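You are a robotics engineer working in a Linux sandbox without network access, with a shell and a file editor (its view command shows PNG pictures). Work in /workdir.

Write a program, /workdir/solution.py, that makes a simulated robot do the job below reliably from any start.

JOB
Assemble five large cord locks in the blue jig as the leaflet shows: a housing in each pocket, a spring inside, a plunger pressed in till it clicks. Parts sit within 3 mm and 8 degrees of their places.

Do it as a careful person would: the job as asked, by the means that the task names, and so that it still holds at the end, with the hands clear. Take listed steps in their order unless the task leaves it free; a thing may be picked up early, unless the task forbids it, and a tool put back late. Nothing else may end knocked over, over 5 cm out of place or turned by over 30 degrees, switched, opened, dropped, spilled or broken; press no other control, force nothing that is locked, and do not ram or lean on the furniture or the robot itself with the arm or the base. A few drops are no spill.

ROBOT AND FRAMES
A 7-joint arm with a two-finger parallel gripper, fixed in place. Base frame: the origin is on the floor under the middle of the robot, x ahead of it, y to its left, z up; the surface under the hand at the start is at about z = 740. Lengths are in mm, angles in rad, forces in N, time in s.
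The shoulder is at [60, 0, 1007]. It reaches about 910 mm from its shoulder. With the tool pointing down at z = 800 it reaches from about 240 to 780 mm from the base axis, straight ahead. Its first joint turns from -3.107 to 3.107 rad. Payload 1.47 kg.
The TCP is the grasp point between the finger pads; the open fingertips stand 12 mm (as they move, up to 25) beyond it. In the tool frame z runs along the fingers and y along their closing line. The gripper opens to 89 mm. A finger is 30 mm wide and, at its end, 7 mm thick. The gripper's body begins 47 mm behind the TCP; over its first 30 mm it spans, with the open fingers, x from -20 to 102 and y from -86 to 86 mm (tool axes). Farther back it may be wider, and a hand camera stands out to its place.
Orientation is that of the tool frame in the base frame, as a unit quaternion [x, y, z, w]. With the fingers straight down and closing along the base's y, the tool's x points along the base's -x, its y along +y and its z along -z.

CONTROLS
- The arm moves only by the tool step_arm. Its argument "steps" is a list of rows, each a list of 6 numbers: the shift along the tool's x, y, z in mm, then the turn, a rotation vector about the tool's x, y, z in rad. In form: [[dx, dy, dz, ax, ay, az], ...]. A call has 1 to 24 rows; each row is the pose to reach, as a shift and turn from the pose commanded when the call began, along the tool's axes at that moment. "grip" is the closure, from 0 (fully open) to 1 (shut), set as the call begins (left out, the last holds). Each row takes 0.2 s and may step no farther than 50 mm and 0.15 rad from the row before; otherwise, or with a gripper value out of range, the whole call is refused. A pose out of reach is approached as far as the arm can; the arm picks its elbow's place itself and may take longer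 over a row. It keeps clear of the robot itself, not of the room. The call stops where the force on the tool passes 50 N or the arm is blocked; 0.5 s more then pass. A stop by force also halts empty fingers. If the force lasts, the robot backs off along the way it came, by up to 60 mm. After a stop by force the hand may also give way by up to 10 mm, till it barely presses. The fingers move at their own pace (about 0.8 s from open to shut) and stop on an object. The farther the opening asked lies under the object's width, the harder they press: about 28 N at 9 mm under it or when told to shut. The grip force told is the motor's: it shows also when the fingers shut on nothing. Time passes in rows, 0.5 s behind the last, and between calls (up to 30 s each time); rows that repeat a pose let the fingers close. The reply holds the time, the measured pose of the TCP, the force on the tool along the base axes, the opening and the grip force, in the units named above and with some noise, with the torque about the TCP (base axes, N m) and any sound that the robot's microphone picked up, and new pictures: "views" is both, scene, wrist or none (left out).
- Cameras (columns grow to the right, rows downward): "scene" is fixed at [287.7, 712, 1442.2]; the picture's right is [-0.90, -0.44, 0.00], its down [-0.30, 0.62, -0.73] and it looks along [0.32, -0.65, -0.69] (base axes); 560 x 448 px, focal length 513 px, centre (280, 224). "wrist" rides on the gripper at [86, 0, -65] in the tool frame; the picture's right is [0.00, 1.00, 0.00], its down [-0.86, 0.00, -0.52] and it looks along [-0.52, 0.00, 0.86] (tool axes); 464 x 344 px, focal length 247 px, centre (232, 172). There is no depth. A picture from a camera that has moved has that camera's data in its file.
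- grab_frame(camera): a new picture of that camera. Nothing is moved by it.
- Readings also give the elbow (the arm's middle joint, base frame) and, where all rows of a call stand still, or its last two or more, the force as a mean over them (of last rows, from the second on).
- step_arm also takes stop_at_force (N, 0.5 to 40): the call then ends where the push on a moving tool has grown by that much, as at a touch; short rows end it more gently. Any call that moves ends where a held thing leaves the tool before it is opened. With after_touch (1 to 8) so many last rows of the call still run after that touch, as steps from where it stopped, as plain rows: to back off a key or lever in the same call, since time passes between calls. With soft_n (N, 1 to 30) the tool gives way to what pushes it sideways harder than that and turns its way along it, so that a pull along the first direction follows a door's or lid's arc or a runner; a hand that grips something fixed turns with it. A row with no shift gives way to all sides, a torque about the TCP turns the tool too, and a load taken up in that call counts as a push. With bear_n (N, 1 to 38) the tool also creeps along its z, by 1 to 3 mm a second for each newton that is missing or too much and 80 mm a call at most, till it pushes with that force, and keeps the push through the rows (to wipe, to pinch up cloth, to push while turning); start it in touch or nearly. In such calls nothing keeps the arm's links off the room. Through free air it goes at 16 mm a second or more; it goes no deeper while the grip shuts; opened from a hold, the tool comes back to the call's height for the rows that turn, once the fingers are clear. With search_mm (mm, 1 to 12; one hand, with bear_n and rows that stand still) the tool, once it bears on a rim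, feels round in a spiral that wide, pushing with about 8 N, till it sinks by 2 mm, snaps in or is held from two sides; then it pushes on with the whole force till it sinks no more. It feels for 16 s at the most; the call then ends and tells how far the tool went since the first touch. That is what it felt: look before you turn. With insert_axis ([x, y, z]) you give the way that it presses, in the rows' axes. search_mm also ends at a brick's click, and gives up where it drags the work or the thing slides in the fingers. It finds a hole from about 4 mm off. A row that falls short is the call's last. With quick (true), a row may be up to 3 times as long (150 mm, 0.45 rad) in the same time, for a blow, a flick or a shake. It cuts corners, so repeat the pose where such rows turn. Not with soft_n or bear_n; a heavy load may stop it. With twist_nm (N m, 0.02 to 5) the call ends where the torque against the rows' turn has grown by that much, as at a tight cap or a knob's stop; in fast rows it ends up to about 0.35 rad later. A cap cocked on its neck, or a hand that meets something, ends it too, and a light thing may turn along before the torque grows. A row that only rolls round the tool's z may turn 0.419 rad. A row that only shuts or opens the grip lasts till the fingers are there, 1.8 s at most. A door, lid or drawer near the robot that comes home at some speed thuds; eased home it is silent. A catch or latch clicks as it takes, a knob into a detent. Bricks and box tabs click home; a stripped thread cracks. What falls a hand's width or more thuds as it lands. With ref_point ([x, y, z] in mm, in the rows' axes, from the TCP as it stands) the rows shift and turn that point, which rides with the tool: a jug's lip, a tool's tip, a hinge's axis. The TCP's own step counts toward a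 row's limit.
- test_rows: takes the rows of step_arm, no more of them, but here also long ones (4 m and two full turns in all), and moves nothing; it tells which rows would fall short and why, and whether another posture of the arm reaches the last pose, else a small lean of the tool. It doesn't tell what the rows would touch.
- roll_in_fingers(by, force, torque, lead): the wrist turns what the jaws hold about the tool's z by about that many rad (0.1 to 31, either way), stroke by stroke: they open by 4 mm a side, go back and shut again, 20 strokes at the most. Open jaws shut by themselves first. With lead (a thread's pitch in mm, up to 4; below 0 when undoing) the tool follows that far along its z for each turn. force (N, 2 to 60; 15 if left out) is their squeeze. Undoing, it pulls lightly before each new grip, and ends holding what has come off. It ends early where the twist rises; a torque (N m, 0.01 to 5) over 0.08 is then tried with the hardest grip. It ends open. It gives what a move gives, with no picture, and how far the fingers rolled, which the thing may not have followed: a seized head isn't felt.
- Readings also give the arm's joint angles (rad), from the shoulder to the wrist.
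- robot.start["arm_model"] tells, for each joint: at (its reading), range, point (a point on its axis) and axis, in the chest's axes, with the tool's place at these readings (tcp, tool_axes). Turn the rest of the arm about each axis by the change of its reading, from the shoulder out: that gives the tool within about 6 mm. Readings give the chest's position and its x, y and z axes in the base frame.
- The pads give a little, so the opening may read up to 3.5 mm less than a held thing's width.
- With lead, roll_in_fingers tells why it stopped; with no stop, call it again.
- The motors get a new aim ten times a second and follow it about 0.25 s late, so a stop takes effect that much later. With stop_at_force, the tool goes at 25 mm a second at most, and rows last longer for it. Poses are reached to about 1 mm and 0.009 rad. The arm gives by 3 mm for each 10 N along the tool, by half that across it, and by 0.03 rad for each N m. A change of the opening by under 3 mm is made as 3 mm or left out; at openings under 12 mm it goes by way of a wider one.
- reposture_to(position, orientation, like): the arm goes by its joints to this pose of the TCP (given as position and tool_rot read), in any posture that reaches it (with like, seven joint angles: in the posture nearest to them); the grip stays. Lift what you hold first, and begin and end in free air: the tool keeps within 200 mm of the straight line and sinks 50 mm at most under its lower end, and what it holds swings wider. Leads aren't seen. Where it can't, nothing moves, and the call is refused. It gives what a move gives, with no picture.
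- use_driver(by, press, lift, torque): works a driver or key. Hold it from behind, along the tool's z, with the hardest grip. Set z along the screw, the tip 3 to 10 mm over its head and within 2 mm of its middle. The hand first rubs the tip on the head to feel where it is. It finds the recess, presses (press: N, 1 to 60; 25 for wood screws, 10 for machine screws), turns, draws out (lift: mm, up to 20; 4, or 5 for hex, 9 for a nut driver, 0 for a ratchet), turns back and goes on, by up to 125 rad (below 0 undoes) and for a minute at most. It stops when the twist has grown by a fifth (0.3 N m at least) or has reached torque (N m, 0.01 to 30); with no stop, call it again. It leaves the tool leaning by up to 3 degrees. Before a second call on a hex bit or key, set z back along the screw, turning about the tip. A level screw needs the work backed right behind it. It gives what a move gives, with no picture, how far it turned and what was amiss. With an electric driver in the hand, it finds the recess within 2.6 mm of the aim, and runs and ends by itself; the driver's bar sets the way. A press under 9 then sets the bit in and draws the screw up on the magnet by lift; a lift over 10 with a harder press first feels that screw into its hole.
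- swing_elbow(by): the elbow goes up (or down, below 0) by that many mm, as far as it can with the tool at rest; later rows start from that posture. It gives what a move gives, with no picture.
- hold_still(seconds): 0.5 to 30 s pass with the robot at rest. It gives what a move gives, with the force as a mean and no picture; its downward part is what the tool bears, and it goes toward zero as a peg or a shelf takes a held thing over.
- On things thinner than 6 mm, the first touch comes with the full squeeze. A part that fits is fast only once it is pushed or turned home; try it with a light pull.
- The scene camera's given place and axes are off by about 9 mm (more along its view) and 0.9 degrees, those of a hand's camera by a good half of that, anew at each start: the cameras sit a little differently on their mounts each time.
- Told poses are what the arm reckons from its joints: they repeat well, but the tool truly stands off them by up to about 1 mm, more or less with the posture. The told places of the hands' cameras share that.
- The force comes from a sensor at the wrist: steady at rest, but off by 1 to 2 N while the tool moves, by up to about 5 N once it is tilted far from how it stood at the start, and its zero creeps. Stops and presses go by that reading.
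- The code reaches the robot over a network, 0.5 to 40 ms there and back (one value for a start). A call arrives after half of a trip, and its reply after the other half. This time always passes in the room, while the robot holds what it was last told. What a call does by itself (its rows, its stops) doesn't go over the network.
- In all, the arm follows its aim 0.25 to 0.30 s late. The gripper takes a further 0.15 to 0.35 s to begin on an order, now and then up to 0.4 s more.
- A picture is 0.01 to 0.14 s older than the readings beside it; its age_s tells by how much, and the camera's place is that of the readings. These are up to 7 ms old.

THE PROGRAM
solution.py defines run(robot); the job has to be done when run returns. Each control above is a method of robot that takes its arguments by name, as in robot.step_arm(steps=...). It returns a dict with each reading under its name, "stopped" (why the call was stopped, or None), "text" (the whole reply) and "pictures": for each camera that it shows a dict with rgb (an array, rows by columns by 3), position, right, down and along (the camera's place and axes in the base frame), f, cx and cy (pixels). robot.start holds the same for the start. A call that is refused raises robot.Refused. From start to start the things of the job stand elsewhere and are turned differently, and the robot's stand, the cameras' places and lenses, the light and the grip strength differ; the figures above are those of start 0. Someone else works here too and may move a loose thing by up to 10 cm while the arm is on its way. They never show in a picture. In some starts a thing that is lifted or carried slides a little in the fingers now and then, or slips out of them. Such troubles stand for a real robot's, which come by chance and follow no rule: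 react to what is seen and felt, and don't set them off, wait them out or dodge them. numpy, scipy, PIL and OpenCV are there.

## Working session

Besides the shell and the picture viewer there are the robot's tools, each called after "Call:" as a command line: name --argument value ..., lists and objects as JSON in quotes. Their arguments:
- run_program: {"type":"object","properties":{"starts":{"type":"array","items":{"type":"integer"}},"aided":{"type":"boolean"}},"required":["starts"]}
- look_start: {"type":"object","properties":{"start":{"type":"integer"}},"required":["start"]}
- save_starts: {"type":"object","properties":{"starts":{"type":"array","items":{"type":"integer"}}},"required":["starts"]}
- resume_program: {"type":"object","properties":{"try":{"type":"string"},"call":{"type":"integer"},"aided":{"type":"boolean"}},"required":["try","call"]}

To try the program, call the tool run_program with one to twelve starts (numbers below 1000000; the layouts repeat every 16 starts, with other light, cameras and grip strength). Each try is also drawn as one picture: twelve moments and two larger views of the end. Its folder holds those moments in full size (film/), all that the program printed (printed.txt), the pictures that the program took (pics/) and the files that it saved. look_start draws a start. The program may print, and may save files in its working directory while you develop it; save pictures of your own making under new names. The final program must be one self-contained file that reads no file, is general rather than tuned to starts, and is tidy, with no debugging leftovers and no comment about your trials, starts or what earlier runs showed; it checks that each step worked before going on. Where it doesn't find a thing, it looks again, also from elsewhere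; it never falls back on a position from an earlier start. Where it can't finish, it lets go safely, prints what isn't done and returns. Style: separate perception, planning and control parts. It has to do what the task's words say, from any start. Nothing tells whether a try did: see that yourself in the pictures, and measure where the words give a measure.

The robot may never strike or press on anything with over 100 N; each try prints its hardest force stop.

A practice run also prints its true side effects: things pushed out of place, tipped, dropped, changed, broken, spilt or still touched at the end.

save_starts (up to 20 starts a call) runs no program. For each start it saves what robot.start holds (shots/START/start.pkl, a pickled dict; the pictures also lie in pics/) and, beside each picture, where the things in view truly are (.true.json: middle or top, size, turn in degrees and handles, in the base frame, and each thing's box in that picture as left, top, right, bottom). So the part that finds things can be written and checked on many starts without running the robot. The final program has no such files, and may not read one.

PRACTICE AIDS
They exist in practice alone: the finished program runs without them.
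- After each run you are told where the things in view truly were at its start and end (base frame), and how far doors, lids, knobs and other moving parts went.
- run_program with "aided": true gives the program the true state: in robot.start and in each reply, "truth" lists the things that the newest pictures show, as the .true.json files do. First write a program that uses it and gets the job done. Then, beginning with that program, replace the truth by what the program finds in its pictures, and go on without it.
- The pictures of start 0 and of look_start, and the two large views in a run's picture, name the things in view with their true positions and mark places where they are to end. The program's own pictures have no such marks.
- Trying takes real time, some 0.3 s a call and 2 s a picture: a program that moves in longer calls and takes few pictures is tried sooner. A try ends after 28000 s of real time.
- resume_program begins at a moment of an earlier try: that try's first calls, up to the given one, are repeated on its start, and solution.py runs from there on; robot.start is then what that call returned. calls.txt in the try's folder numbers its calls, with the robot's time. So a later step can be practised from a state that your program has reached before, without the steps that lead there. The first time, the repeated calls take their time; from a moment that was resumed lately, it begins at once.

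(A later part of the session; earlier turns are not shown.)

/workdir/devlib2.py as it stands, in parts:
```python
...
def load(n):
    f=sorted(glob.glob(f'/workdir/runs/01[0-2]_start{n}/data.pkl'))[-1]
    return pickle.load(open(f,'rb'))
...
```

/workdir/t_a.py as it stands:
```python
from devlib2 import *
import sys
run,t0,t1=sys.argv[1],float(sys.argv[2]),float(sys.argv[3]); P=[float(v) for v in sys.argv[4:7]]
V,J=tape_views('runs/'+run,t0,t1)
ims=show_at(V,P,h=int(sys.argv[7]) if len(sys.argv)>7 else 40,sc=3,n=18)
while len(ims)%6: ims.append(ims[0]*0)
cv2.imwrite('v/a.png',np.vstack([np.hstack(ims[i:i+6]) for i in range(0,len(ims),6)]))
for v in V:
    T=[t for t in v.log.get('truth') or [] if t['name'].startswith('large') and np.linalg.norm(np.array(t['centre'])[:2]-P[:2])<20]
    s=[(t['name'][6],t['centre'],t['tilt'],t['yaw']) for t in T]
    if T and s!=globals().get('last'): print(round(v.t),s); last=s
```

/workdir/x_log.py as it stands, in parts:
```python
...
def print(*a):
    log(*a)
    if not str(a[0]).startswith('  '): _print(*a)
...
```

```bash
cd /workdir && cat src/26_parts.py src/15_shapes.py
```

```text
# ======================================================================
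# Perception: the parts
# ======================================================================

SIDEWAYS = np.array([[math.cos(a), math.sin(a)] for a in np.radians(np.arange(-87, 88, 6))])
ALL_TURNS = np.array([rot_z(2.4 * k) @ rot_y(math.acos(1 - (k + 0.5) / 60)) @ rot_z(spin * math.pi / 9)
                      for k in range(120) for spin in range(9)])    # spread evenly, up to a half turn about z
LOOSE = (3, 3, 2, 0.4, 0.4, 0.5)     # how far a leaning part may be from its guess


class Clues:
    """What one view says about parts, with the ground and the known parts allowed for."""

    def __init__(self, view, ground, known=()):
        self.view, self.table = view, ground.frame.p[2]
        self.ground = ground.seen_from(view)
        self.open = view.unmasked * (1 - cv2.dilate(cover(view, known), disc(3)))
        tabs = cv2.dilate(((self.ground > 0) & (self.ground < POCKET_FLOOR)).astype(np.uint8), disc(5))
        self.maps = {}
        for shiny, like, trust in ((False, view.dark, self.open), (True, view.wire, self.open * (1 - tabs))):
            doubt = np.where(self.ground > 5, np.float32(0.45), np.float32(1))    # raised ground may hide a part
            votes = cv2.copyMakeBorder(((like - (1 - like) * doubt) * trust)[1:-1, 1:], 1, 1, 1, 0, cv2.BORDER_CONSTANT)
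            self.maps[shiny] = like, trust, np.cumsum(votes, axis=1)

    def likeness(self, kind):
        return self.maps[kind is SPRING][0]

    def trust(self, kind):
        return self.maps[kind is SPRING][1]

    def running_votes(self, kind):
        """Sums along each row of +1 where the picture looks like this kind and -1 where it doesn't."""
        return self.maps[kind is SPRING][2]

    def sight(self, points):
        """The share of these points that nothing known hides."""
        return self.shown(points).mean()

    def shown(self, points):
        uv = self.view.project(points)
        return (sample(self.open, uv) > 0.99) & (sample(self.ground, uv) < points[:, 2] - self.table + 2.5)

    def gains(self, kind, turns, places):
        """The votes, in square mm, under the part's silhouette: a row for each
        orientation, a column for each place. Each row may have places of its own."""
        middle, uv = places.reshape(-1, 3).mean(axis=0), self.view.project(places).astype(np.float32)[..., None, :, :]
        total = 0
        for piece in kind.bulk:
            outlines = self.view.project(piece @ turns.transpose(0, 2, 1) + middle) - self.view.project(middle)
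            top, bottom = outlines[..., 1].min(axis=1), outlines[..., 1].max(axis=1)
            count = 6 + int((bottom - top).max() / 4)
            ys = top[:, None] + (bottom - top)[:, None] * (np.arange(count) + 0.5) / count
            for side in (-1, 1):
                extents = (outlines @ (SIDEWAYS * (side, 1)).T).max(axis=1)
                xs = side * ((extents[:, None] - ys[..., None] * SIDEWAYS[:, 1]) / SIDEWAYS[:, 0]).min(axis=2)
                ends = np.stack([xs - 0.5, ys], axis=-1).astype(np.float32)[:, :, None] + uv
                sums = sample(self.running_votes(kind), ends, border=cv2.BORDER_REPLICATE).sum(axis=1)
                total = total + side * sums * ((bottom - top) / count)[:, None]
        return total / self.view.scale(middle) ** 2

    def edges(self, part, reach):
        """Matches for the part's outline."""
        points, normals = outline_points(self.view, [part.pose(piece) for piece in part.kind.pieces], 2)
        shown = self.shown(points) & (sample(self.open, self.view.project(points) + 2 * normals) > 0.99)
        image, least = (-self.view.lines, 0.1) if part.kind is SPRING else (self.view.lightness, 0.06)
        return EdgeMatch(self.view, part.pose.inverse()(points[shown]), self.view.project(points[shown]),
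                         normals[shown], image, reach, least)

    def openings(self, part):
        """For each opening that faces the camera: its middle, and points and normals of its rim."""
        eye = part.pose.inverse()(self.view.pose.p)
        for rim, normal in part.kind.openings:
            if unit(eye - rim[0]) @ normal > 0.45:
                points, normals = outline_points(self.view, [part.pose(rim)], 2)
                shown = self.shown(points)
                yield part.pose(rim.mean(axis=0)), points[shown], normals[shown]

    def rims(self, part, reach):
        """Matches for the rims of the part's openings."""
        return [EdgeMatch(self.view, part.pose.inverse()(points), self.view.project(points), normals,
                          self.view.value, reach, 0.03) for _, points, normals in self.openings(part)]

    def tally(self, part):
        """Hits and tries of four tests: edges on the outline, openings darker than
        their rims, the kind's look within the outline, and that look beyond it."""
        view, sums = self.view, np.zeros((4, 2))
        match = self.edges(part, 2)
        sums[0] = (np.abs(match.errors(part.pose)) < 1.2).sum(), match.asked
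        for middle, points, _ in self.openings(part):
            inner, outer = (sample(view.value, view.project(middle + k * (points - middle))) for k in (0.6, 1.2))
            sums[1] += (inner < 0.85 * outer).sum(), len(points)
        points, normals = outline_points(view, [part.pose(piece) for piece in part.kind.pieces], 2)
        inner = part.pose.p + (points - part.pose.p) * np.resize([0.3, 0.55, 0.8], (len(points), 1))
        for row, uv, use in ((2, view.project(inner), self.shown(points)), (3, view.project(points) + 4 * normals, 1)):
            trust = sample(self.trust(part.kind), uv) * use
            sums[row] = sample(self.likeness(part.kind), uv) @ trust, trust.sum()
        return sums


class Finder:
    """Finds parts in a set of views and fits their models to them."""

    def __init__(self, views, ground, known=()):
        self.ground, self.support = ground, ground.with_parts(known)
        self.clues = [Clues(view, ground, known) for view in views]

    def best_clues(self, place, count=5):
        """The views that show this place most closely and most wholly."""
        probes = place + box((-10, 0, 10), (-10, 0, 10), (0, 12))
        sights = [(clues.sight(probes), clues) for clues in self.clues]
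        sights.sort(key=lambda pair: -pair[0] ** 2 * pair[1].view.scale(place))
        return [clues for sight, clues in sights[:count] if sight > 0.3]

    def spots(self, kind, region):
        """Places in the region (a mask of cells) where the views agree on something of this kind's look."""
        ground, merit = self.ground, np.zeros(Relief.SHAPE, np.float32)
        for height in (5, 12, 19, 27):
            weights = (clues.trust(kind) * (clues.ground < height) for clues in self.clues)
            share, count = ground.mosaic([c.view for c in self.clues], [c.likeness(kind) for c in self.clues],
                                         weights, height)
            share *= (ground.heights < height) & (ground.heights > height - 22)
            merit = np.maximum(merit, cv2.GaussianBlur(share * np.minimum(count / 1.5, 1), (0, 0), 2.5))
        merit *= region
        spots = []
        while merit.max() > (0.3 if kind is SPRING else 0.5) and len(spots) < 45:
            y, x = np.unravel_index(merit.argmax(), merit.shape)
            spots.append(ground.frame([*(ground.CORNER + (x, y)), ground.heights[y, x] + 5]))
            cv2.circle(merit, (int(x), int(y)), 13 if kind is SPRING else 17, 0, -1)
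        return spots

    def guesses(self, kinds, place, clues, radius=12):
        """For each kind and way to rest, the pose near the place that covers the most votes."""
        ground, found = self.ground, []
        pitch = 1.0 if kinds[0] is SPRING else 1.5
        grid = place + box(*[np.arange(-radius, radius + 0.1, pitch)] * 2, (0,))
        lowest, highest = ground.under(grid), ground.under(grid, 2)
        for level in np.unique(lowest):
            spots = grid[(lowest == level) & (highest < level + 4.5)]
            if len(spots) * pitch ** 2 < 40:
                continue
            for kind in kinds:
                for rest in kind.rests:
                    spots[:, 2] = level + kind.lift(rest)
                    turns = np.array([rot_z(yaw) @ rest for yaw in kind.yaws(rest)])
                    gains = sum(c.gains(kind, turns, spots) for c in clues) / len(clues)
                    i, j = np.unravel_index(gains.argmax(), gains.shape)
                    found.append(Part(kind, Pose(spots[j], turns[i]), gains[i, j]))
        return sorted(found, key=lambda part: -part.score)

    def tumbles(self, kind, place, clues, radius=10):
        """Guesses for a part that has fallen and may lean any way: the best few that differ."""
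        grid = place + box(*[np.arange(-radius, radius + 0.1, 2)] * 2, (0,))
        vertices = kind.vertices[::3 if kind is HOUSING else 1]
        skin = np.vstack([vertices * (0.9, 0.9, share) for share in (0.95, 0.6, 0.2)])
        places = np.array([grid - UP * self.support.headrooms(grid, skin @ R.T)[:, None] for R in ALL_TURNS])
        batches = np.array_split(np.arange(len(ALL_TURNS)), 8)
        gains = np.vstack([sum(c.gains(kind, ALL_TURNS[k], places[k]) for c in clues) for k in batches]) / len(clues)
        found = []
        for i in np.argsort(-gains.max(axis=1))[:100]:
            if all(np.abs(np.diag(ALL_TURNS[i].T @ other.pose.R)).min() < 0.87 for other in found):
                found.append(Part(kind, Pose(places[i, gains[i].argmax()], ALL_TURNS[i]), gains[i].max()))
        return found[:5]

    def refine(self, part, clues, give=(3, 3, 0.3, 0.01, 0.01, 0.5), reaches=(3.5, 2.5, 2)):
        """The part moved onto the edges; `give` says how far each coordinate may be off."""
        start, step = part.pose, np.zeros(6)
        for reach in reaches:
            now = Part(part.kind, start.nudged(step * SMALL_TURNS))
            matches = [match for c in clues for match in [c.edges(now, reach)] + c.rims(now, min(reach, 2.5))]
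            step = solve(lambda x: np.concatenate([m.errors(start.nudged(x * SMALL_TURNS)) for m in matches]),
                         step, reach / 3, 2.5 * SMALL_TURNS / give)
        part = Part(part.kind, start.nudged(step * SMALL_TURNS))
        if part.kind is SPRING:      # its turn about its own axis doesn't show
            part.pose *= Pose(R=rot_z(heading(start.R[:, 0] @ part.pose.R)))
        part.score = self.rate(part, clues)
        return part

    @staticmethod
    def rate(part, clues):
        """Near 1 if the silhouette is filled, stands free and has edges and openings where it should."""
        sums = sum(c.tally(part) for c in clues)
        edged, opened, filled, spilt = (sums[:, 0] + (0, 3, 0, 0)) / (sums[:, 1] + 5)
        part.detail = edged, opened, filled, spilt
        return float(edged * (filled - 0.5 * spilt) + 0.4 * (opened - 0.6))

    def improve(self, fit, clues):
        """The fit, or a better one with the part the other way round or leaning."""
        if fit.kind is not SPRING:
            twin = self.refine(fit.end_for_end(), clues)
            fit = twin if twin.score > fit.score + (0.1 if twin.pose.R[2, 2] < -0.5 else 0.0) else fit
        if self.ground.headroom(fit.vertices, 6) < -1 and fit.score < 0.9:
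            leaning = self.refine(fit, clues, LOOSE, (4, 3, 2.5, 2))
            fit = leaning if leaning.score > fit.score + 0.12 else fit
        return fit

    def fit_fallen(self, kinds, place, clues):
        """The best fits of a part that may lean any way."""
        guesses = [guess for kind in kinds for guess in self.tumbles(kind, place, clues[:4])]
        least = 0.7 * max(max(guess.score for guess in guesses), 0)
        starts = [start for guess in guesses if guess.score > least for start in (guess, guess.end_for_end())]
        fits = [self.refine(start, clues, LOOSE, (5, 4, 3)) for start in starts]
        return [self.refine(fit, clues, LOOSE, (3, 2)) for fit in sorted(fits, key=lambda fit: -fit.score)[:3]]

    def identify(self, kinds, place, radius=12):
        """The part of one of these kinds that best explains the views near the place, or None."""
        clues = self.best_clues(place)
        guesses = self.guesses(kinds, place, clues[:4], radius) if clues else []
        fits = [self.refine(guess, clues) for guess in guesses[:4] if guess.score > max(0, 0.7 * guesses[0].score)]
        if not fits:
            return None
        fit = self.improve(max(fits, key=lambda part: part.score), clues)
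        propped = self.support.under(fit.vertices, 6).max() > self.ground.frame.p[2] + 5
        if fit.kind is not SPRING and propped and fit.score < 0.7:
            least = max(fit.score + 0.12, 0.6)
            fallen = [other for other in self.fit_fallen(kinds, fit.pose.p, clues) if other.score > least]
            fit = max(fallen + [fit], key=lambda part: part.score)
        return fit

    def search(self, kinds, region):
        """All likely parts of these kinds in the region, the likeliest first."""
        found = []
        for alike in ([k for k in kinds if k is not SPRING], [k for k in kinds if k is SPRING]):
            for place in self.spots(alike[0], region) if alike else ():
                if not any(part.distance(place) < 9 and part.score > 0.6 for part in found):
                    found += filter(None, [self.identify(alike, place)])
        kept = []
        for part in sorted(found, key=lambda part: -part.score):
            if all(part.distance(other.pose.p) > 0.5 * (part.kind.size[1] + other.kind.size[1]) for other in kept):
                kept.append(part)
        return kept
# ======================================================================
# Shapes of the things and of the hand
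# ======================================================================

TABLE_Z = 740.0                      # about; the jig's fit gives the true height
JIG_SIZE = (235.6, 39.7, 22.0)
POCKET_XS = (-92.0, -46.0, 0.0, 46.0, 92.0)
POCKETS = range(len(POCKET_XS))
POCKET_SIZE = (29.8, 18.8)
POCKET_FLOOR = 6.0                   # heights are above the table
POCKET_CHAMFER = 1.5
BAR_SIZE = (230.0, 29.5, 12.0)
PEG_HEIGHT = 18.0
LOW_THINGS, TALL_THINGS = 48, 125    # heights allowed for the things beside the work
MOUTH = (8.3, 6.2)                   # half the width and half the thickness of a housing's mouth
PLUNGER_TOP = 54.0                   # of a plunger that rests on its spring
FULL_OPENING = 89.0
FINGER_HALF_WIDTH = 15.7


def loft(rings, power=2.0, count=16):
    """Vertices of stacked superellipses, each (z, half width, half thickness)."""
    t = np.arange(count) * 2 * math.pi / count
    c, s = (np.sign(v) * np.abs(v) ** (2 / power) for v in (np.cos(t), np.sin(t)))
    return np.vstack([np.c_[a * c, b * s, np.full(count, z)] for z, a, b in rings])


def slab(levels, half_thickness):
    """Vertices of a flat piece whose outline is given as (z, half width)."""
    return np.vstack([box((-w, w), (-half_thickness, half_thickness), (z,)) for z, w in levels])


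def face_openings(half_thickness, *outlines):
    """The same openings, each a list of (x, z), on both faces of a part."""
    return [(np.insert(np.array(points, float), 1, side * half_thickness, axis=1), np.array([0, side, 0]))
            for points in outlines for side in (-1, 1)]


def circle(z, radius):
    return [(radius * math.cos(a), z + radius * math.sin(a)) for a in np.arange(12) * math.pi / 6]


class Grip:
    """A way to pinch a part, in the part's frame: the closing line, the width
    along it and the patches of points on which the pads must bear. Only a
    `square` grip, on two opposite faces, fixes how the part sits in the hand."""

    def __init__(self, axis, width, patches, cost=0.0, square=True):
        self.axis, self.width, self.patches, self.cost, self.square = axis, width, patches, cost, square
        self.middle = np.mean([patch.mean(axis=0) for patch in patches], axis=0)


def face_grip(axis, width, first, second, cost=0.0):
    """The grip along axis 0 or 1, on faces of these extents along the two other axes."""
    spans = [np.linspace(low, high, 1 + high - low) for low, high in (first, second)]
    return Grip(np.eye(3)[axis], width, [box(*spans[:axis], (0,), *spans[axis:])], cost)


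class Kind:
    """A kind of part, as convex pieces about its middle: x is its width, y its
    thickness and z points up in the finished lock."""

    def __init__(self, name, pieces, openings, rests, grips, seat, drop):
        self.name, self.pieces, self.grips = name, pieces, grips
        self.vertices, self.bulk = np.vstack(pieces), pieces[:2]
        self.size = np.ptp(self.vertices, axis=0)
        self.openings = openings     # the rim and the outward normal of each
        self.rests = rests           # the orientations in which it can rest, the likeliest first
        self.seat = seat             # the height of its middle in the jig
        self.drop = drop             # from how far above that it slides home by itself

    def lift(self, R):
        """How high its middle is when it rests in this orientation."""
        return -(self.vertices @ R[2]).min()

    def yaws(self, rest):
        """Turns about the vertical that make it look different in this orientation."""
        standing = abs(rest[2, 2]) > 0.5
        if self is SPRING:
            return [0.0] if standing else np.arange(12) * math.pi / 12
        return np.arange(10 if standing else 20) * math.pi / 10


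UPRIGHT, ON_FACE, ON_EDGE, UPSIDE_DOWN = np.eye(3), rot_x(math.pi / 2), rot_y(math.pi / 2), rot_x(math.pi)

HOUSING = Kind(
    "housing",
    [loft([(-18, 8.6, 6.1), (-15, 10.8, 7.9), (-10, 12.95, 8.45), (-4, 13.9, 8.85), (2, 14.1, 8.95),
           (8, 13.65, 8.95), (14, 12.0, 8.55), (18, 10.5, 7.5)], power=4.4, count=24)],
    openings=[(box(*[(-half, half) for half in MOUTH], (18,)), UP)] + face_openings(8.9, circle(7.5, 4.45)),
    rests=[UPRIGHT, ON_FACE, ON_EDGE, UPSIDE_DOWN],
    grips=[face_grip(1, 17.9, (-7, 7), (-5, 10)), face_grip(0, 28.2, (-4, 4), (-5, 6), 0.3)],
    seat=24.0, drop=5.0)
SPRING = Kind(
    "spring",
    [loft([(-9, 4.4, 4.4), (9, 4.4, 4.4)])],
    openings=[],
    rests=[UPRIGHT, ON_FACE],
    grips=[Grip(np.eye(3)[0], 8.8, [box((0,), (0,), np.arange(-9, 9.1, 0.5))])],
    seat=18.0, drop=26.0)
PLUNGER = Kind(
    "plunger",
    [slab([(15.4, 2.6), (14.5, 5.7), (13.3, 6.55), (-10.4, 6.55)], 4.35),
     loft([(-10.4, 2.35, 2.35), (-13.5, 2.35, 2.35), (-15.4, 1.25, 1.25)], count=8),
     slab([(-8, 6.55), (-10.4, 6.9)], 4.35)],
    openings=face_openings(4.35, circle(-0.55, 4.35), [(x, z) for x in (-4.35, 4.35) for z in (6.5, 11.4)]),
    rests=[ON_FACE, ON_EDGE, UPRIGHT, UPSIDE_DOWN],
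    grips=[face_grip(0, 13.7, (-4, 4), (-10, 13)), face_grip(1, 8.7, (-6, 6), (-10, 14))],
    seat=38.6, drop=7.0)
KINDS = (HOUSING, SPRING, PLUNGER)   # in the leaflet's order


class Part:
    def __init__(self, kind, pose, score=0.0):
        self.kind, self.pose, self.score = kind, pose, score

    @property
    def vertices(self):
        return self.pose(self.kind.vertices)

    @property
    def lying(self):
        return abs(self.pose.R[2, 2]) < 0.7

    def end_for_end(self):
        """The part the other way round, with its body in the same place."""
        return Part(self.kind, self.pose * Pose([0, 0, 5 if self.kind is PLUNGER else 0], UPSIDE_DOWN))

    def distance(self, point):
        return float(np.linalg.norm((self.pose.p - point)[:2]))


def finger_reach(opening):
    """How far the fingertips stand beyond the TCP: they move on an arc."""
    return float(np.interp(opening, (0, 8, 18, 27, 36, 50, 60, 70, 80, 88.8),
                           (23.3, 23.85, 24.06, 23.87, 23.3, 21.7, 19.9, 17.53, 14.5, 11.16)))


def finger_pieces(opening):
    """Convex pieces of both fingers in the tool frame: plate, pad, rib and link."""
    w = FINGER_HALF_WIDTH
    pieces = [box((-w, w), (1.5, 6.8), (-1.2, -42)),
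              np.vstack([box((0.8 - w, w - 0.8), (0, 1.5), (-2.5, -39)), box((2.8 - w, w - 2.8), (0, 1.5), (0,))]),
              box((-7.7, 7.7), (6.8, 13.8), (-10.3, -42)),
              np.vstack([box((-19, 19), (4, 18), (-41,)), box((-19, 19), (-6, 26), (-80,))])]
    root = np.array([0, 0.1 + 0.502 * opening, finger_reach(opening)])
    return [(piece + root) * (1, side, 1) for side in (-1, 1) for piece in pieces]


def box_skin(xs, ys, zs, step):
    """Points that cover the faces of a box."""
    axes = [np.linspace(a, b, max(2, math.ceil(abs(b - a) / step) + 1)) for a, b in (xs, ys, zs)]
    points = box(*axes)
    return points[np.any([(points[:, i] == a[0]) | (points[:, i] == a[-1]) for i, a in enumerate(axes)], axis=0)]


@lru_cache(maxsize=64)
def finger_points(opening, step=2.5):
    """Points on the ends of the fingers, in the tool frame."""
    w = FINGER_HALF_WIDTH
    one = np.vstack([box_skin((-w, w), (0, 7), (0, -30), step), box_skin((-8, 8), (7, 14), (-10, -30), step)])
    one += (0, 0.502 * opening, finger_reach(opening))
    return np.vstack([one, one * (1, -1, 1)])


@lru_cache(maxsize=64)
def body_points(opening):
    """Points on the rest of the hand and on its camera, in the tool frame."""
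    root, wide, tip = opening / 2 + 20, max(opening / 2 + 42, 56), finger_reach(opening)
    return np.vstack([box_skin((-19, 19), (-root, root), (tip - 30, -47), 12),
                      box_skin((-22, 22), (-wide, wide), (-47, -77), 15),
                      box_skin((-40, 40), (-58, 58), (-77, -160), 20),
                      box_skin((-15, 15), (-17, 17), (-30, 0), 10) @ rot_y(-0.54).T + (86, 0, -65),
                      box_skin((40, 95), (-8, 8), (-90, -135), 15)])


def hand_points(opening, step=2.5):
    return np.vstack([finger_points(opening, step), body_points(opening)])
```

```bash
cd /workdir && grep -h "press touch" runs/02[2346]_*/log.txt | grep -v False | sed 's/.*,\([-0-9.]*\)\]$/\1/' | sort -n | awk '{a[NR]=$1} END{print NR, a[1], a[int(NR*.05)], a[int(NR*.5)], a[int(NR*.9)], a[NR-25], a[NR-20],a[NR-18],a[NR-17],a[NR-16], a[NR]}'; grep -c "didn't click" runs/02[2346]_*/log.txt | grep -v ":0"; python3 t_a.py 026_start95 1160 1201 720.3 90.5 756 30
```

```text
226 0.12 0.3 0.71 1.27 1.24 1.32 1.34 1.42 1.47 4.35
runs/026_start95/log.txt:16
1160 [('p', [721.0, 91.0, 755.0], 180, 30.0)]
```

View /workdir/v/a.png

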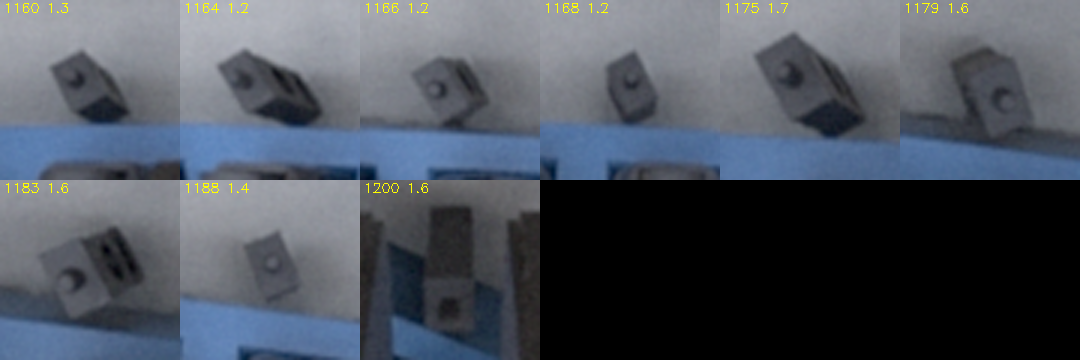

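```bash
cd /workdir && python3 - <<'E'
import json,glob
for n in (9,14):
    f=glob.glob(f'shots/{n}/pics/*scene.true.json')+glob.glob(f'shots/{n}/*scene*.true.json')
    T=json.load(open(f[0]))
    T=T if isinstance(T,list) else T.get('things',T)
    for t in T:
        if 'plunger' in t['name']: print(n,t['name'],t.get('centre'),t.get('tilt'),t.get('yaw'))
E
grep -h "plunger . \[" runs/02[12346]_start{25,41,57,73,89,30,46,78,94,110}/log.txt 2>/dev/null| awk '{print $0}' | grep -v ",74[45]\.[0-9]*\]" | cut -c1-160 | head -30; cat src/24_bench.py | sed -n 1,110p
```

```text
9 large plunger [546.0, -218.0, 745.0] 90 171.0
9 large plunger [563.0, -647.0, 745.0] 90 22.0
9 large plunger [643.0, -330.0, 762.0] 8 -96.0
9 large plunger [505.0, -248.0, 745.0] 90 -10.0
9 large plunger [440.0, -612.0, 745.0] 90 -58.0
14 large plunger [480.0, -414.0, 745.0] 90 -91.0
14 large plunger [436.0, -249.0, 745.0] 90 -31.0
14 large plunger [766.0, -152.0, 745.0] 90 150.0
14 large plunger [590.0, -169.0, 761.0] 0 112.0
14 large plunger [695.0, -395.0, 745.0] 90 104.0
    98 plunger 1 [642.87,-330.45,761.44] 0.66 STAGE sq13.7 gap5.0 t-0 y23 -> t38 y0 tip[0.0,-1.0,7.0] drop0.0 cost1.24
    94 plunger 1 [643.3,-330.38,762.05] 0.61 STAGE sq13.7 gap5.0 t30 y24 -> t-22 y-0 tip[0.0,-1.0,11.0] drop0.0 cost1.29
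   103 plunger 1 [643.99,-330.59,761.86] 0.63 STAGE sq13.7 gap5.0 t-0 y21 -> t36 y-0 tip[0.0,1.0,7.0] drop0.0 cost1.22
   522 plunger 0 [426.48,-256.55,746.05] 0.85 STAGE sq13.7 gap5.0 t-0 y-0 -> t-0 y90 tip[0.0,-2.0,2.0] drop0.0 cost1.60
   556 plunger 0 [425.17,-255.48,746.05] 0.88 SEAT sq13.7 gap5.0 t-35 y-88 -> t55 y-16 tip[0.0,6.0,1.0] drop3.4 cost1.09
   744 plunger 3 [564.33,-647.81,746.08] 0.81 STAGE sq13.7 gap5.0 t35 y-16 -> t35 y0 tip[0.0,-7.0,4.0] drop0.0 cost1.98
   783 plunger 3 [439.86,-241.1,746.05] 0.84 SEAT sq13.7 gap5.0 t-40 y0 -> t50 y-4 tip[0.0,-7.0,1.0] drop3.2 cost0.93
   851 plunger 4 [441.36,-613.15,746.1] 0.86 STAGE SKEW26.5 gap5.0 t10 y-45 -> t10 y0 tip[1.0,-1.0,3.0] drop0.0 cost2.31
   955 plunger 4 [439.07,-241.44,746.05] 0.89 SEAT sq13.7 gap5.0 t-40 y0 -> t50 y0 tip[-0.0,7.0,1.0] drop3.2 cost0.92
    98 plunger 1 [643.23,-330.61,761.54] 0.56 STAGE sq13.7 gap5.0 t-0 y23 -> t37 y0 tip[-0.0,1.0,7.0] drop0.0 cost1.23
    94 plunger 0 [589.61,-170.06,762.19] 0.52 STAGE sq13.7 gap5.0 t20 y43 -> t-26 y0 tip[0.0,-0.0,10.0] drop0.0 cost1.14
   286 plunger 2 [589.68,-170.05,762.18] 0.52 STAGE sq13.7 gap5.0 t-30 y41 -> t16 y46 tip[0.0,2.0,9.0] drop0.0 cost1.21
   101 plunger 0 [590.13,-169.41,762.51] 0.53 STAGE sq13.7 gap5.0 t20 y42 -> t-26 y0 tip[-0.0,0.0,10.0] drop0.0 cost1.14
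   281 plunger 2 [590.07,-169.37,762.42] 0.56 STAGE sq13.7 gap5.0 t-35 y42 -> t11 y-0 tip[0.0,2.0,11.0] drop0.0 cost1.19
   102 plunger 0 [589.76,-168.67,761.81] 0.62 STAGE sq13.7 gap5.0 t20 y43 -> t-26 y0 tip[0.0,0.0,10.0] drop0.0 cost1.14
   106 plunger 0 [590.12,-168.58,762.22] 0.57 STAGE sq13.7 gap5.0 t20 y47 -> t-26 y0 tip[0.0,-0.0,10.0] drop0.0 cost1.15
# ======================================================================
# Perception: the bench as a height map
# ======================================================================

class Relief:
    """Heights above the table in 1 mm cells, in the jig's frame."""

    CORNER = np.array([-480.0, -340.0])
    SHAPE = (680, 960)

    def __init__(self, frame, heights=None):
        self.frame, self.into = frame, frame.inverse()
        self.heights = np.zeros(self.SHAPE, np.float32) if heights is None else heights.copy()
        self.grown = {}

    def add(self, local_points, height):
        """Raise the cells under these points' hull to that height."""
        cover = np.zeros(self.SHAPE, np.float32)
        paint_hull(cover, local_points[:, :2] - self.CORNER, float(height))
        np.maximum(self.heights, cover, out=self.heights)
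        self.grown = {}

    def with_parts(self, parts):
        relief = Relief(self.frame, self.heights)
        for part in parts:
            points = self.into(part.vertices)
            top = points[:, 2].max()
            relief.add(points[points[:, 2] > top - 3], top)
            relief.add(points, max(top - 3, 0) if part.kind is HOUSING else top)
        return relief

    def lookup(self, x, y, margin):
        """The height at these coordinates of the frame, the highest within `margin`."""
        if margin not in self.grown:
            self.grown[margin] = cv2.dilate(self.heights, disc(2 * margin + 1))
        columns = np.clip(x + np.float32(0.5 - self.CORNER[0]), 0, self.SHAPE[1] - 1).astype(np.int32)
        rows = np.clip(y + np.float32(0.5 - self.CORNER[1]), 0, self.SHAPE[0] - 1).astype(np.int32)
        return self.grown[margin].take(rows * self.SHAPE[1] + columns)

    def under(self, points, margin=0):
        """The z of the ground under points of the base frame."""
        local = self.into(points)
        return self.frame.p[2] + self.lookup(local[..., 0], local[..., 1], margin)

    def headroom(self, points, margin=0):
        return float((points[:, 2] - self.under(points, margin)).min())

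    def headrooms(self, places, offsets, margin=0):
        """The headroom of one set of points at each of many places."""
        x, y, z = (place[:, None] + offset for place, offset in
                   zip(self.into(places).T.astype(np.float32), (offsets @ self.frame.R).T.astype(np.float32)))
        return (z - self.lookup(x, y, margin)).min(axis=1)

    def homography(self, view, height):
        return view.homography(self.frame([*self.CORNER, height]), *self.frame.R.T[:2])

    def flatten(self, view, image, height):
        """What the image shows of the level plane at that height, cell by cell."""
        return cv2.warpPerspective(image, self.homography(view, height), self.SHAPE[::-1],
                                   flags=cv2.INTER_LINEAR | cv2.WARP_INVERSE_MAP)

    def mosaic(self, views, images, weights, height):
        """The images' weighted mean on that plane, and the sum of the weights."""
        total, count = np.zeros((2, *self.SHAPE), np.float32)
        for view, image, weight in zip(views, images, weights):
            total += self.flatten(view, image * weight, height)
            count += self.flatten(view, weight, height)
        return total / np.maximum(count, 1e-3), count

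    def seen_from(self, view):
        """For each pixel, the height at which its ray meets the ground."""
        image = np.zeros(view.rgb.shape[:2], np.float32)
        for height in np.arange(0.0, self.heights.max() + 1, 2):
            solid = (self.heights >= max(height, 1)).astype(np.uint8)
            image[cv2.warpPerspective(solid, self.homography(view, height), view.size, flags=cv2.INTER_NEAREST) > 0] \
                = max(height, 1)
        return image


def rectangle(x, y, length, width, angle=0.0):
    return Pose([x, y, 0], rot_z(angle))(box((-length / 2, length / 2), (-width / 2, width / 2), (0,)))


def jig_relief(jig):
    relief = Relief(jig)
    relief.add(JIG_CORNERS, JIG_SIZE[2])
    for x in POCKET_XS:
        for grow, height in ((1.0, JIG_SIZE[2] - 1), (-1.0, POCKET_FLOOR)):
            corners = rectangle(x, 0, POCKET_SIZE[0] + grow, POCKET_SIZE[1] + grow)
            paint_hull(relief.heights, corners[:, :2] - relief.CORNER, height)
    for side in (-1, 1):             # the tabs that it is screwed down by
        relief.add(rectangle(side * (JIG_SIZE[0] / 2 + 11), 0, 22, 24), 2)
        relief.add(rectangle(side * (JIG_SIZE[0] / 2 + 11), 0, 8, 8), 4)
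    return relief


BAR_CORNERS = box(*[(-s / 2, s / 2) for s in BAR_SIZE[:2]], (0, BAR_SIZE[2]))


def add_bars(ground, views):
    """Finds the wooden bars by their colour and raises the ground under them."""
    wood, count = ground.mosaic(views, [ramp(v.redness, 0.06, 0.14) for v in views],
                                [v.unmasked for v in views], BAR_SIZE[2])
    solid = cv2.morphologyEx(((wood > 0.6) & (count > 0.5)).astype(np.uint8), cv2.MORPH_CLOSE, disc(3))
    for angle in np.radians(np.arange(-45, 46, 3)):
        stick = np.zeros((161, 161), np.uint8)
        paint_hull(stick, rectangle(80, 80, 150, 1, angle)[:, :2], 1)
        wood[cv2.morphologyEx(solid, cv2.MORPH_OPEN, stick) > 0] += 2
    count, labels = cv2.connectedComponents((wood > 2).astype(np.uint8))
    bars = []
```

```bash
cd /workdir && cat src/32_grasps.py; cat replay.py devlib2.py | head -150
```

```text
# ======================================================================
# Planning: grasps and places
# ======================================================================

TILTS = np.radians([0, 10, -10, 20, -20, 30, -30, 35, -35, 40, -40, 45, -45, 50, 55, 60])
FINGER_GAPS = ((5.0, 2, 0.0), (2.5, 1, 0.4), (2.0, 0, 0.9), (1.3, 0, 1.3))    # gap to the part, margin, cost
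RELEASE_GAP = 4.0                    # how far each finger opens to let go
ASTRIDE = 32.0                       # the opening at which the fingers pass between seated housings


class Target:
    """Where a part is to come to rest and how far above that it may be let go.
    An `exact` target, a seat in the jig, needs a firm and square grip."""

    def __init__(self, pose, drop, exact, cost=0.0):
        self.pose, self.drop, self.exact, self.cost = pose, drop, exact, cost


class Move:
    """One pick and place: `hold` is the tool's pose in the part's frame."""

    def __init__(self, part, grip, opening, hold, target, drop, cost):
        self.part, self.grip, self.opening, self.hold = part, grip, opening, hold
        self.target, self.drop, self.cost = target, drop, cost

    @property
    def pick(self):
        return self.part.pose * self.hold

    @property
    def place(self):
        return self.target.pose.shifted(UP * self.drop) * self.hold


def spins(pose, count):
    return [pose * Pose(R=rot_z(2 * math.pi * k / count)) for k in range(count)]


def stances(part):
    """The frames that fit the part equally well and put different axes between the fingers."""
    if part.kind is not SPRING:
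        return [part]
    axis = part.pose.R[:, 2] * (1 if part.pose.R[2, 2] >= 0 else -1)
    across = unit(np.cross(UP if axis[2] < 0.99 else [0, 1, 0], axis))
    level = Pose(part.pose.p, np.c_[across, np.cross(axis, across), axis])
    if axis[2] > 0.9:
        return [Part(SPRING, pose) for pose in spins(level, 24)[:12]]
    rolled = [Part(SPRING, level * Pose(R=rot_z(angle))) for angle in (0, 0.25, -0.25)]
    return rolled + [stance.end_for_end() for stance in rolled]


def skew_grips(part):
    """Grips on the ends or on opposite corners of a lying part: good enough to move it."""
    vertices, up, grips = part.kind.vertices, UP @ part.pose.R, []
    for angle in np.radians([0, 22, -22, 45, -45, 68, -68]) if part.lying else ():
        axis = unit(rot_z(angle) @ (part.pose.R[:, 2] * (1, 1, 0))) @ part.pose.R
        along = vertices @ axis
        ends = [vertices[side * along > (side * along).max() - 0.5] for side in (-1, 1)]
        patches = [end.mean(axis=0) + np.linspace(-0.5, 0.5, 8)[:, None] * np.ptp(end @ up) * up for end in ends]
        grips.append(Grip(axis, round(float(np.ptp(along)), 1), patches, 0.2 + 0.3 * bool(angle), square=False))
    return grips


def lean_cost(R, outward):
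    """What an orientation of the tool costs; infinite where the camera or one finger would hang low."""
    if abs(R[2, 1]) > 0.4 or R[2, 0] < -0.72 or R[2, 2] > -0.48:
        return math.inf
    lean, roll = math.acos(min(1.0, -R[2, 2])), wrap(heading(R[:, 1]) + math.pi / 2 - outward)
    return 0.5 * lean ** 2 + abs(R[2, 1]) + 0.01 * roll ** 4


def contact_quality(patch, places, R, reach):
    """For each place of the tool: how long the contact with the pads is, and what it costs.
    A contact counts only if it reaches some way in from the pads' edges."""
    local = (patch - places[:, None]) @ R
    from_side, from_tip = FINGER_HALF_WIDTH - np.abs(local[..., 0]), reach - local[..., 2]
    touching = (from_side > 2) & (from_tip > 0.7) & (local[..., 2] > -10)
    weights = touching / np.maximum(touching.sum(axis=1, keepdims=True), 1)
    middles = np.einsum("np,npk->nk", weights, local)
    spans = np.sqrt(12 * np.einsum("np,npk->n", weights, (local - middles[:, None]) ** 2))
    spans *= np.minimum(from_side, from_tip).max(axis=1) > 2.1
    return spans, 2 * ramp(spans, 8, 0) ** 2 + 0.15 * ramp(touching.mean(axis=1), 0.7, 0) + 0.01 * np.abs(middles[:, 0])


class Approach:
    """A part, a grip and an orientation of the tool, with the places at which that clears the ground."""

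    ALONG = np.arange(-24, 24.1, 2)

    def __init__(self, planner, part, grip, R):
        self.planner, self.part, self.grip, self.R = planner, part, grip, R
        self.near = Pose(part.pose.p - 22 * R[:, 2] + 8 * UP, R)
        self.cost = grip.cost + lean_cost(R, planner.kinematics.outward(part.pose.p)) + planner.setback(self.near)

    @cached_property
    def placings(self):
        """Rows of x, y, z, opening, length of contact and cost."""
        R, grip, reach = self.R, self.grip, finger_reach(self.grip.width)
        if not self.planner.kinematics.may_reach(self.near):
            return np.zeros((0, 6))
        level = unit(np.cross(R[:, 1], UP))
        upward, rows = np.cross(level, R[:, 1]), []
        for gap, margin, gap_cost in FINGER_GAPS:
            openings = grip.width, grip.width + 2 * gap
            lowest = self.part.pose(grip.middle) - reach * R[:, 2] + self.ALONG[:, None] * level
            for _ in range(1 if upward[2] > 0.999 else 3):
                lowest -= self.planner.room(lowest, R, openings, margin)[:, None] * upward
            rises = np.tile(np.arange(0.0, 26), len(lowest))
            places = np.repeat(lowest, 26, axis=0) + rises[:, None] * upward
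            within = (places + reach * R[:, 2] - self.part.pose.p) @ upward < 28
            contacts = np.array([contact_quality(self.part.pose(patch), places[within], R, reach)
                                 for patch in grip.patches])
            spans, costs = contacts[:, 0].min(axis=0), contacts[:, 1].max(axis=0)
            costs += gap_cost + 0.03 * ramp(rises[within], 3, 0)
            rows.append(np.c_[places[within], np.full(len(spans), openings[1]), spans, costs][spans > 2.5])
        return np.vstack(rows)

    def move_to(self, target):
        """The best move to that target, or None."""
        carry = target.pose * self.part.pose.inverse()
        rows = self.placings[self.placings[:, 4] > (5 if target.exact else 0)]
        if not len(rows) or not self.planner.kinematics.may_reach((carry * self.near).shifted(UP * target.drop)):
            return None
        openings = self.grip.width, self.grip.width + 2 * RELEASE_GAP
        for cheapest in np.array_split(rows[rows[:, 5].argsort()], 1 + len(rows) // 300):
            drops = np.maximum(0, -self.planner.room(carry(cheapest[:, :3]), carry.R @ self.R, openings, 1))
            costs = cheapest[:, 5] + 0.015 * (drops - drops.min()) \
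                + np.where(drops > target.drop, math.inf, 0.4 * ramp(target.drop - drops, 1.5, 0))
            k = costs.argmin()
            if costs[k] < math.inf:
                hold = self.part.pose.inverse() * Pose(cheapest[k, :3], self.R)
                return Move(self.part, self.grip, cheapest[k, 3], hold, target, drops[k], costs[k])
        return None


class GraspPlanner:
    """Finds the cheapest way to take a part to one of some targets in one grasp."""

    def __init__(self, kinematics, relief, failed=()):
        self.kinematics, self.relief = kinematics, relief
        self.failed = failed         # poses of the tool at which a grasp has failed
        self.postures, self.onward = {}, {}

    def setback(self, pose):
        """What it costs to try again where a try has failed."""
        return 1.5 * sum(np.linalg.norm(pose.p - other.p) < 35 and np.trace(pose.R.T @ other.R) > 2.87
                         for other in self.failed)

    def posture_cost(self, pose):
        key = tuple(np.round(np.r_[pose.p / 8, pose.R.ravel() * 100]))
        if key not in self.postures:
            arm, cost = self.kinematics, math.inf
            joints = arm.posture(pose)
            if joints is not None and self.relief.headroom(arm.link_points(joints), 8) > 10 \
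                    and arm.follow(joints, pose, pose.shifted(50 * UP)):
                cost = 0.3 * arm.awkwardness(joints) + (0 if arm.nimble(joints) else 1.5)
            self.postures[key] = cost
        return self.postures[key]

    def room(self, places, R, openings, margin):
        """How far the hand could sink from each place, with the fingers at any of these openings."""
        fingers = np.vstack([finger_points(opening, 3.0) for opening in openings]) @ R.T
        body = body_points(max(openings)) @ R.T
        lowest = fingers[:, 2].min()
        return np.minimum(self.relief.headrooms(places, fingers[fingers[:, 2] < lowest + 45], margin) - 1,
                          self.relief.headrooms(places, body[body[:, 2] < lowest + 130], 6) - 5)

    def approaches(self, part):
        found = []
        pairs = list(itertools.product(stances(part), part.kind.grips)) + [(part, grip) for grip in skew_grips(part)]
        for (stance, grip), side in itertools.product(pairs, (1, -1)):
            closing = side * stance.pose.R @ grip.axis
            if abs(closing[2]) < 0.4:
                down = unit(closing * closing[2] - UP)
                upright = np.c_[np.cross(closing, down), closing, down]
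                found += [Approach(self, stance, grip, upright @ rot_y(tilt)) for tilt in TILTS]
        return found

    def best_move(self, approaches, targets):
        options = [(approach.cost + target.cost + lean_cost(target.pose.R @ approach.part.pose.R.T @ approach.R,
                                                            self.kinematics.outward(target.pose.p)), approach, target)
                   for approach in approaches for target in targets if approach.grip.square or not target.exact]
        best, least, patience = None, math.inf, 60
        for cost, approach, target in sorted(options, key=lambda option: option[0]):
            if cost >= least - 0.2 or patience == 0:
                break
            move = approach.move_to(target)
            if move is not None and cost + move.cost < least:
                move.cost += cost + self.posture_cost(move.pick)
                if move.cost < least and move.cost + self.posture_cost(move.place) < least:
                    move.cost += self.posture_cost(move.place)
                    best, least = move, move.cost
            patience -= move is not None and best is not None
        return best

    def onward_cost(self, part, *choices):
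        """What it would cost to take the part from there to the first choice of targets that it can get to."""
        key = tuple(np.round(np.r_[part.pose.p, part.pose.R.ravel()], 2))
        if key not in self.onward:
            approaches = self.approaches(part)
            moves = filter(None, (self.best_move(approaches, targets) for targets in choices))
            self.onward[key] = next((move.cost for move in moves), math.inf)
        return self.onward[key]


def seat_targets(kind, seat):
    """A spring is best centred by the fingers along the housing's width, where the mouth doesn't guide it."""
    if kind is SPRING:
        return [Target(pose, kind.drop, True, cost) for pose, cost in zip(spins(seat, 4), (0, 0.2, 0, 0.2))]
    return [Target(pose, kind.drop, True) for pose in spins(seat, 2)]


def free_spots(relief, shoulder, count=2):
    """Places on the bare table in front of the jig, in easy reach and with room all round."""
    room = cv2.distanceTransform((relief.heights < 0.5).astype(np.uint8), cv2.DIST_L2, 5)
    local = box(np.arange(-200, 201, 10), np.arange(-220, -59, 10), (0,))
    cells, places = (local[:, :2] - Relief.CORNER).astype(int), relief.frame(local)
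    merit = np.minimum(room[cells[:, 1], cells[:, 0]], 70) - 0.03 * np.abs(local[:, 0]) \
        - 0.2 * np.abs(np.linalg.norm((places - shoulder)[:, :2], axis=1) - EASY_REACH)
    spots = []
    for _ in range(count):
        spots.append(places[merit.argmax()])
        merit[np.linalg.norm(places - spots[-1], axis=1) < 70] = -math.inf
    return spots


def table_rests(kind):
    """The ways to set a part down: how it is let go, how it then comes to rest, and the cost.
    A spring that leans a little rights itself, and a plunger that leans tips over."""
    if kind is PLUNGER:
        return [(ON_FACE, ON_FACE, 0.0), (rot_x(0.8), ON_FACE, 0.4), (rot_x(math.pi - 0.8), ON_FACE, 0.4),
                (ON_EDGE, ON_EDGE, 0.6), (rot_y(0.8), ON_EDGE, 0.8)]
    if kind is SPRING:
        return [(UPRIGHT, UPRIGHT, 0.0), (rot_x(math.radians(10)), UPRIGHT, 0.2), (ON_FACE, ON_FACE, 0.3)]
    return [(UPRIGHT, UPRIGHT, 0.0), (ON_FACE, ON_FACE, 0.3), (ON_EDGE, ON_EDGE, 0.6)]


def table_targets(planner, part, seats, spot, may_stall):
    """For each way to set the part down at the spot, the targets, costed with the moves on to a seat:
    straight there, or by way of a better rest. With `may_stall` also those from which no way on is seen."""
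    kind, goals = part.kind, list(seats)
    for release, rest, cost in table_rests(kind):
        targets = []
        for turn in np.arange(2 if release is UPRIGHT else 8) * math.pi / 4:
            let_go, settled = (Pose(spot + UP * kind.lift(R), rot_z(planner.kinematics.outward(spot) + turn) @ R)
                               for R in (release, rest))
            onward = planner.onward_cost(Part(kind, settled), seats, goals) if seats else 0.0
            if onward < math.inf or may_stall:
                total = cost + 0.4 + min(onward, 5)
                targets += [Target(pose, 1.5, False, total) for pose in spins(let_go, 4 if kind is SPRING else 2)]
        goals += [target for target in targets if target.cost < 5]
        yield targets


def plan_move(planner, part, seat=None):
    """A move that takes the part to its seat, or else to a place on the table
    from which it can be taken there; without a seat, to any free place."""
    approaches = planner.approaches(part)
    if not any(len(approach.placings) for approach in approaches):
        return None
    seats = [] if seat is None else seat_targets(part.kind, seat)
    moves = [planner.best_move(approaches, seats)]
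    if moves[0] is not None and moves[0].cost < (1.25 if part.lying else 0.7):
        return moves[0]
    spots = free_spots(planner.relief, planner.kinematics.shoulder)
    for spot in spots:
        for targets in table_targets(planner, part, seats, spot, min(map(part.distance, spots)) > 10):
            moves.append(planner.best_move(approaches, targets))
            if moves[-1] is not None and moves[-1].cost - moves[-1].target.cost < 0.7 and moves[-1].cost < 5:
                break
        if any(move.cost < 5 for move in filter(None, moves[1:])):
            break
    return min(filter(None, moves), key=lambda move: move.cost, default=None)


def plan_drag(planner, part):
    """For a part that the fingers can't get around: the poses between which the
    shut fingertips, bearing on its top, draw it into the open. None if there are none."""
    relief, fingers = planner.relief, finger_points(0)
    bottom, top = part.vertices[:, 2].min(), np.r_[part.pose.p[:2], part.vertices[:, 2].max()]
    space = cv2.distanceTransform((relief.heights < 4.5).astype(np.uint8), cv2.DIST_L2, 5)
    ways = [np.arange(0, 31, 2)[:, None] * rot_z(angle)[:, 0] for angle in np.arange(24) * math.pi / 12]
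    ways = [way for way in ways if relief.under(top + way[2:], 2).max() < bottom + 3]
    spaces = [np.minimum(sample(space, relief.into(top + way)[:, :2] - Relief.CORNER), 30) for way in ways]
    options = []
    for yaw, tilt in itertools.product(np.arange(24) * math.pi / 12, np.radians([0, 20, -20, 40, -40, 50, 60])):
        R = hand_axes(yaw, tilt)
        heights = fingers @ R[2]
        start = Pose(top - R @ fingers[heights < heights.min() + 0.3].mean(axis=0), R)
        cost = lean_cost(R, planner.kinematics.outward(top)) + planner.setback(start)
        options += [(cost - 0.1 * along[-1], start, way) for way, along in zip(ways, spaces)
                    if along[-1] > along[0] + 4 and cost < math.inf]
    for _, start, way in sorted(options, key=lambda option: option[0]):
        if planner.room(start.p + way, start.R, (0,), 1).min() > 0.5 and planner.posture_cost(start) < 1:
            return start, start.shifted(way[-1])
    return None


def plan_sweep(planner, part):
    """For a part that lies on the jig between two housings: the poses between which the
    fingers, astride the nearer one, push it over the edge. None if there are none."""
    jig, points = planner.relief.frame, planner.relief.into(part.vertices)
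    x = min(POCKET_XS, key=lambda x: abs(x - points[:, 0].mean()))
    z = JIG_SIZE[2] + 2.5 + finger_reach(ASTRIDE)
    for side in (1, -1) if points[:, 2].min() > JIG_SIZE[2] - 3 else ():
        behind = (side * points[:, 1]).max() + FINGER_HALF_WIDTH + 4
        way = jig(box((x,), side * np.linspace(behind, -10, 20), (z,)))
        start = Pose(way[0], hand_axes(heading(jig.R[:, 1])))
        if planner.room(way, start.R, (ASTRIDE,), 0).min() > 0.5 and planner.posture_cost(start) < 1:
            return start, Pose(way[-1], start.R)
    return None
"""replay(run, until): feeds a run's recorded replies to the current code (lib + x_log); returns the Job at time `until`."""
import pickle,os,sys,numpy as np
class Stop(BaseException): pass
class Refused(Exception): pass
class Fake:
    Refused=Refused
    def __init__(s,tape,until): s.start=tape[0]; s.tape=tape; s.i=0; s.until=until; s.warned=False
    def __getattr__(s,n):
        def f(**k):
            s.i+=1
            if s.i>=len(s.tape): raise Stop
            m,kk,a=s.tape[s.i]
            if m!=n: print('DIVERGED at',s.i,m,n); raise Stop
            if n=='step_arm' and not s.warned and np.abs(np.array(k['steps'][-1])-kk['steps'][-1]).max()>3: print('drift at',s.i,a['time_s']); s.warned=True
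            if isinstance(a,str): raise Refused(a)
            if a['time_s']>s.until: raise Stop
            return a
        return f
def replay(run,until,own=True,patch=None,quiet=False):
    tape=pickle.load(open(run+'/kept.pkl','rb'))[1]
    G={'__name__':'sol'}; src=open(run+'/solution.py' if own else '/workdir/solution.py').read(); exec(compile(src.replace('os.getcwd()',repr(run)),'sol','exec'),G)
    G['log']=(lambda *a:None) if quiet else lambda *a:print(f"{G['JOB'][0].arm.reading['time_s']:6.0f}",*map(G['fmt'],a)); G['keep']=lambda *a:None
    if patch: patch(G)
    try: G['_run'](Fake(tape,until))
    except Stop: G['TB']=sys.exc_info()[2]
    return G['JOB'][0],G
from lib import *
import pickle,time,glob
np.set_printoptions(suppress=True,linewidth=200,precision=2)
def old_reading(l):
    return dict(position=l['p'],tool_rot=Rotation.from_matrix(l['R']).as_quat(),opening=l['opening'],pictures={'wrist':l['pic']},truth=l.get('truth'),tag=l['tag'])
def load(n):
    f=sorted(glob.glob(f'/workdir/runs/01[0-2]_start{n}/data.pkl'))[-1]
    return pickle.load(open(f,'rb'))
def setup(n):
    D=load(n); s=D['start']; cam=Camera(s); k=Kinematics(s)
    V={t:[View(l,cam) for l in D['log'] if l['tag']==t] for t in ('jig','finger','survey','close')}
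    for t in V:
        for v,l in zip(V[t],[l for l in D['log'] if l['tag']==t]): v.log=l
    jig,a=calibrate(V['jig'],spot_jig(View(s),k.shoulder),cam)
    return D,V,cam,k,jig
TKINDS={'large housing':HOUSING,'large spring':SPRING,'large plunger':PLUNGER}
def true_part(t,dz=0.6):
    k=TKINDS[t['name']]; y=math.radians(t['yaw']); tilt=t.get('tilt',0)
    if tilt>60: R=rot_z(y)@ON_FACE
    else: R=rot_z(y)
    return Part(k,Pose(np.array(t['centre'])+(0,0,dz),R))
def cached(n):
    import os
    D=load(n); s=D['start']; cam=Camera(s); k=Kinematics(s)
    V={t:[] for t in ('jig','finger','survey','close')}
    for l in D['log']:
        v=View(l,cam); v.log=l; V[l['tag']].append(v)
    f=f'/workdir/v/cal{n}.pkl'
    if not os.path.exists(f):
        jig,a=calibrate(V['jig'],spot_jig(View(s),k.shoulder),cam); pickle.dump((jig.p,jig.R,cam.mount.p,cam.mount.R),open(f,'wb'))
    a=pickle.load(open(f,'rb')); cam.mount=Pose(*a[2:])
    for v in V['jig']: v.__dict__.pop('unmasked',None)
    return D,V,cam,k,Pose(*a[:2])
def others(D):
    o={}
    for l in [D['start']]+D['log']:
        for t in l.get('truth') or []:
            if not t['name'].startswith('large '): o[(t['name'],tuple(t['centre']))]=t
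    return list(o.values())
def crop(im,uv,h=20,sc=4):
    im=cv2.copyMakeBorder(im,h,h,h,h,cv2.BORDER_CONSTANT); x,y=np.round(uv).astype(int)
    x=np.clip(x,0,im.shape[1]-2*h); y=np.clip(y,0,im.shape[0]-2*h)
    return cv2.resize(im[y:y+2*h,x:x+2*h],None,fx=sc,fy=sc,interpolation=cv2.INTER_CUBIC)
def u8(a,s=255): 
    a=np.clip(a*s,0,255).astype(np.uint8); return a[:,:,::-1].copy() if a.ndim==3 else cv2.cvtColor(a,cv2.COLOR_GRAY2BGR)
class Cam:
    def __init__(s,m): s.mount=Pose(*m)
def kview(r): return View(r,Cam(r['mount']))
def kept(run):
    K=pickle.load(open(run+'/kept.pkl','rb')); return K[0] if isinstance(K,tuple) else K
def tape(run): return pickle.load(open(run+'/kept.pkl','rb'))[1]
def tape_views(run,t0=0,t1=1e9):
    K,T=pickle.load(open(run+'/kept.pkl','rb')); cam=Cam(K[0]['mount']); out=[]
    for m,k,a in T[1:]:
        if not isinstance(a,str) and 'wrist' in (a.get('pictures') or {}) and t0<=a['time_s']<=t1:
            v=View(a,cam); v.log=a; v.t=a['time_s']; out.append(v)
    return out,Pose(*K[0]['jig'])
def show_at(V,P,h=28,sc=4,maps=(),n=12):
    from mont import gam
    ims=[]
    for v in V:
        uv=v.project(np.array(P,float))
        if 5<uv[0]<v.size[0]-5 and 5<uv[1]<v.size[1]-5 and sample(v.unmasked,uv[None])[0]>0.5:
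            im=crop(gam(v.rgb[:,:,::-1].copy(),0.7),uv,h,sc); cv2.putText(im,f'{v.t:.0f} {v.scale(np.array(P,float)):.1f}',(3,12),0,0.45,(0,255,255))
            ims.append((v.scale(np.array(P,float)),v.t,np.vstack([im]+[crop(u8(getattr(v,m)),uv,h,sc) for m in maps])))
    return [i[2] for i in sorted(sorted(ims,key=lambda i:-i[0])[:n],key=lambda i:i[1])]
```

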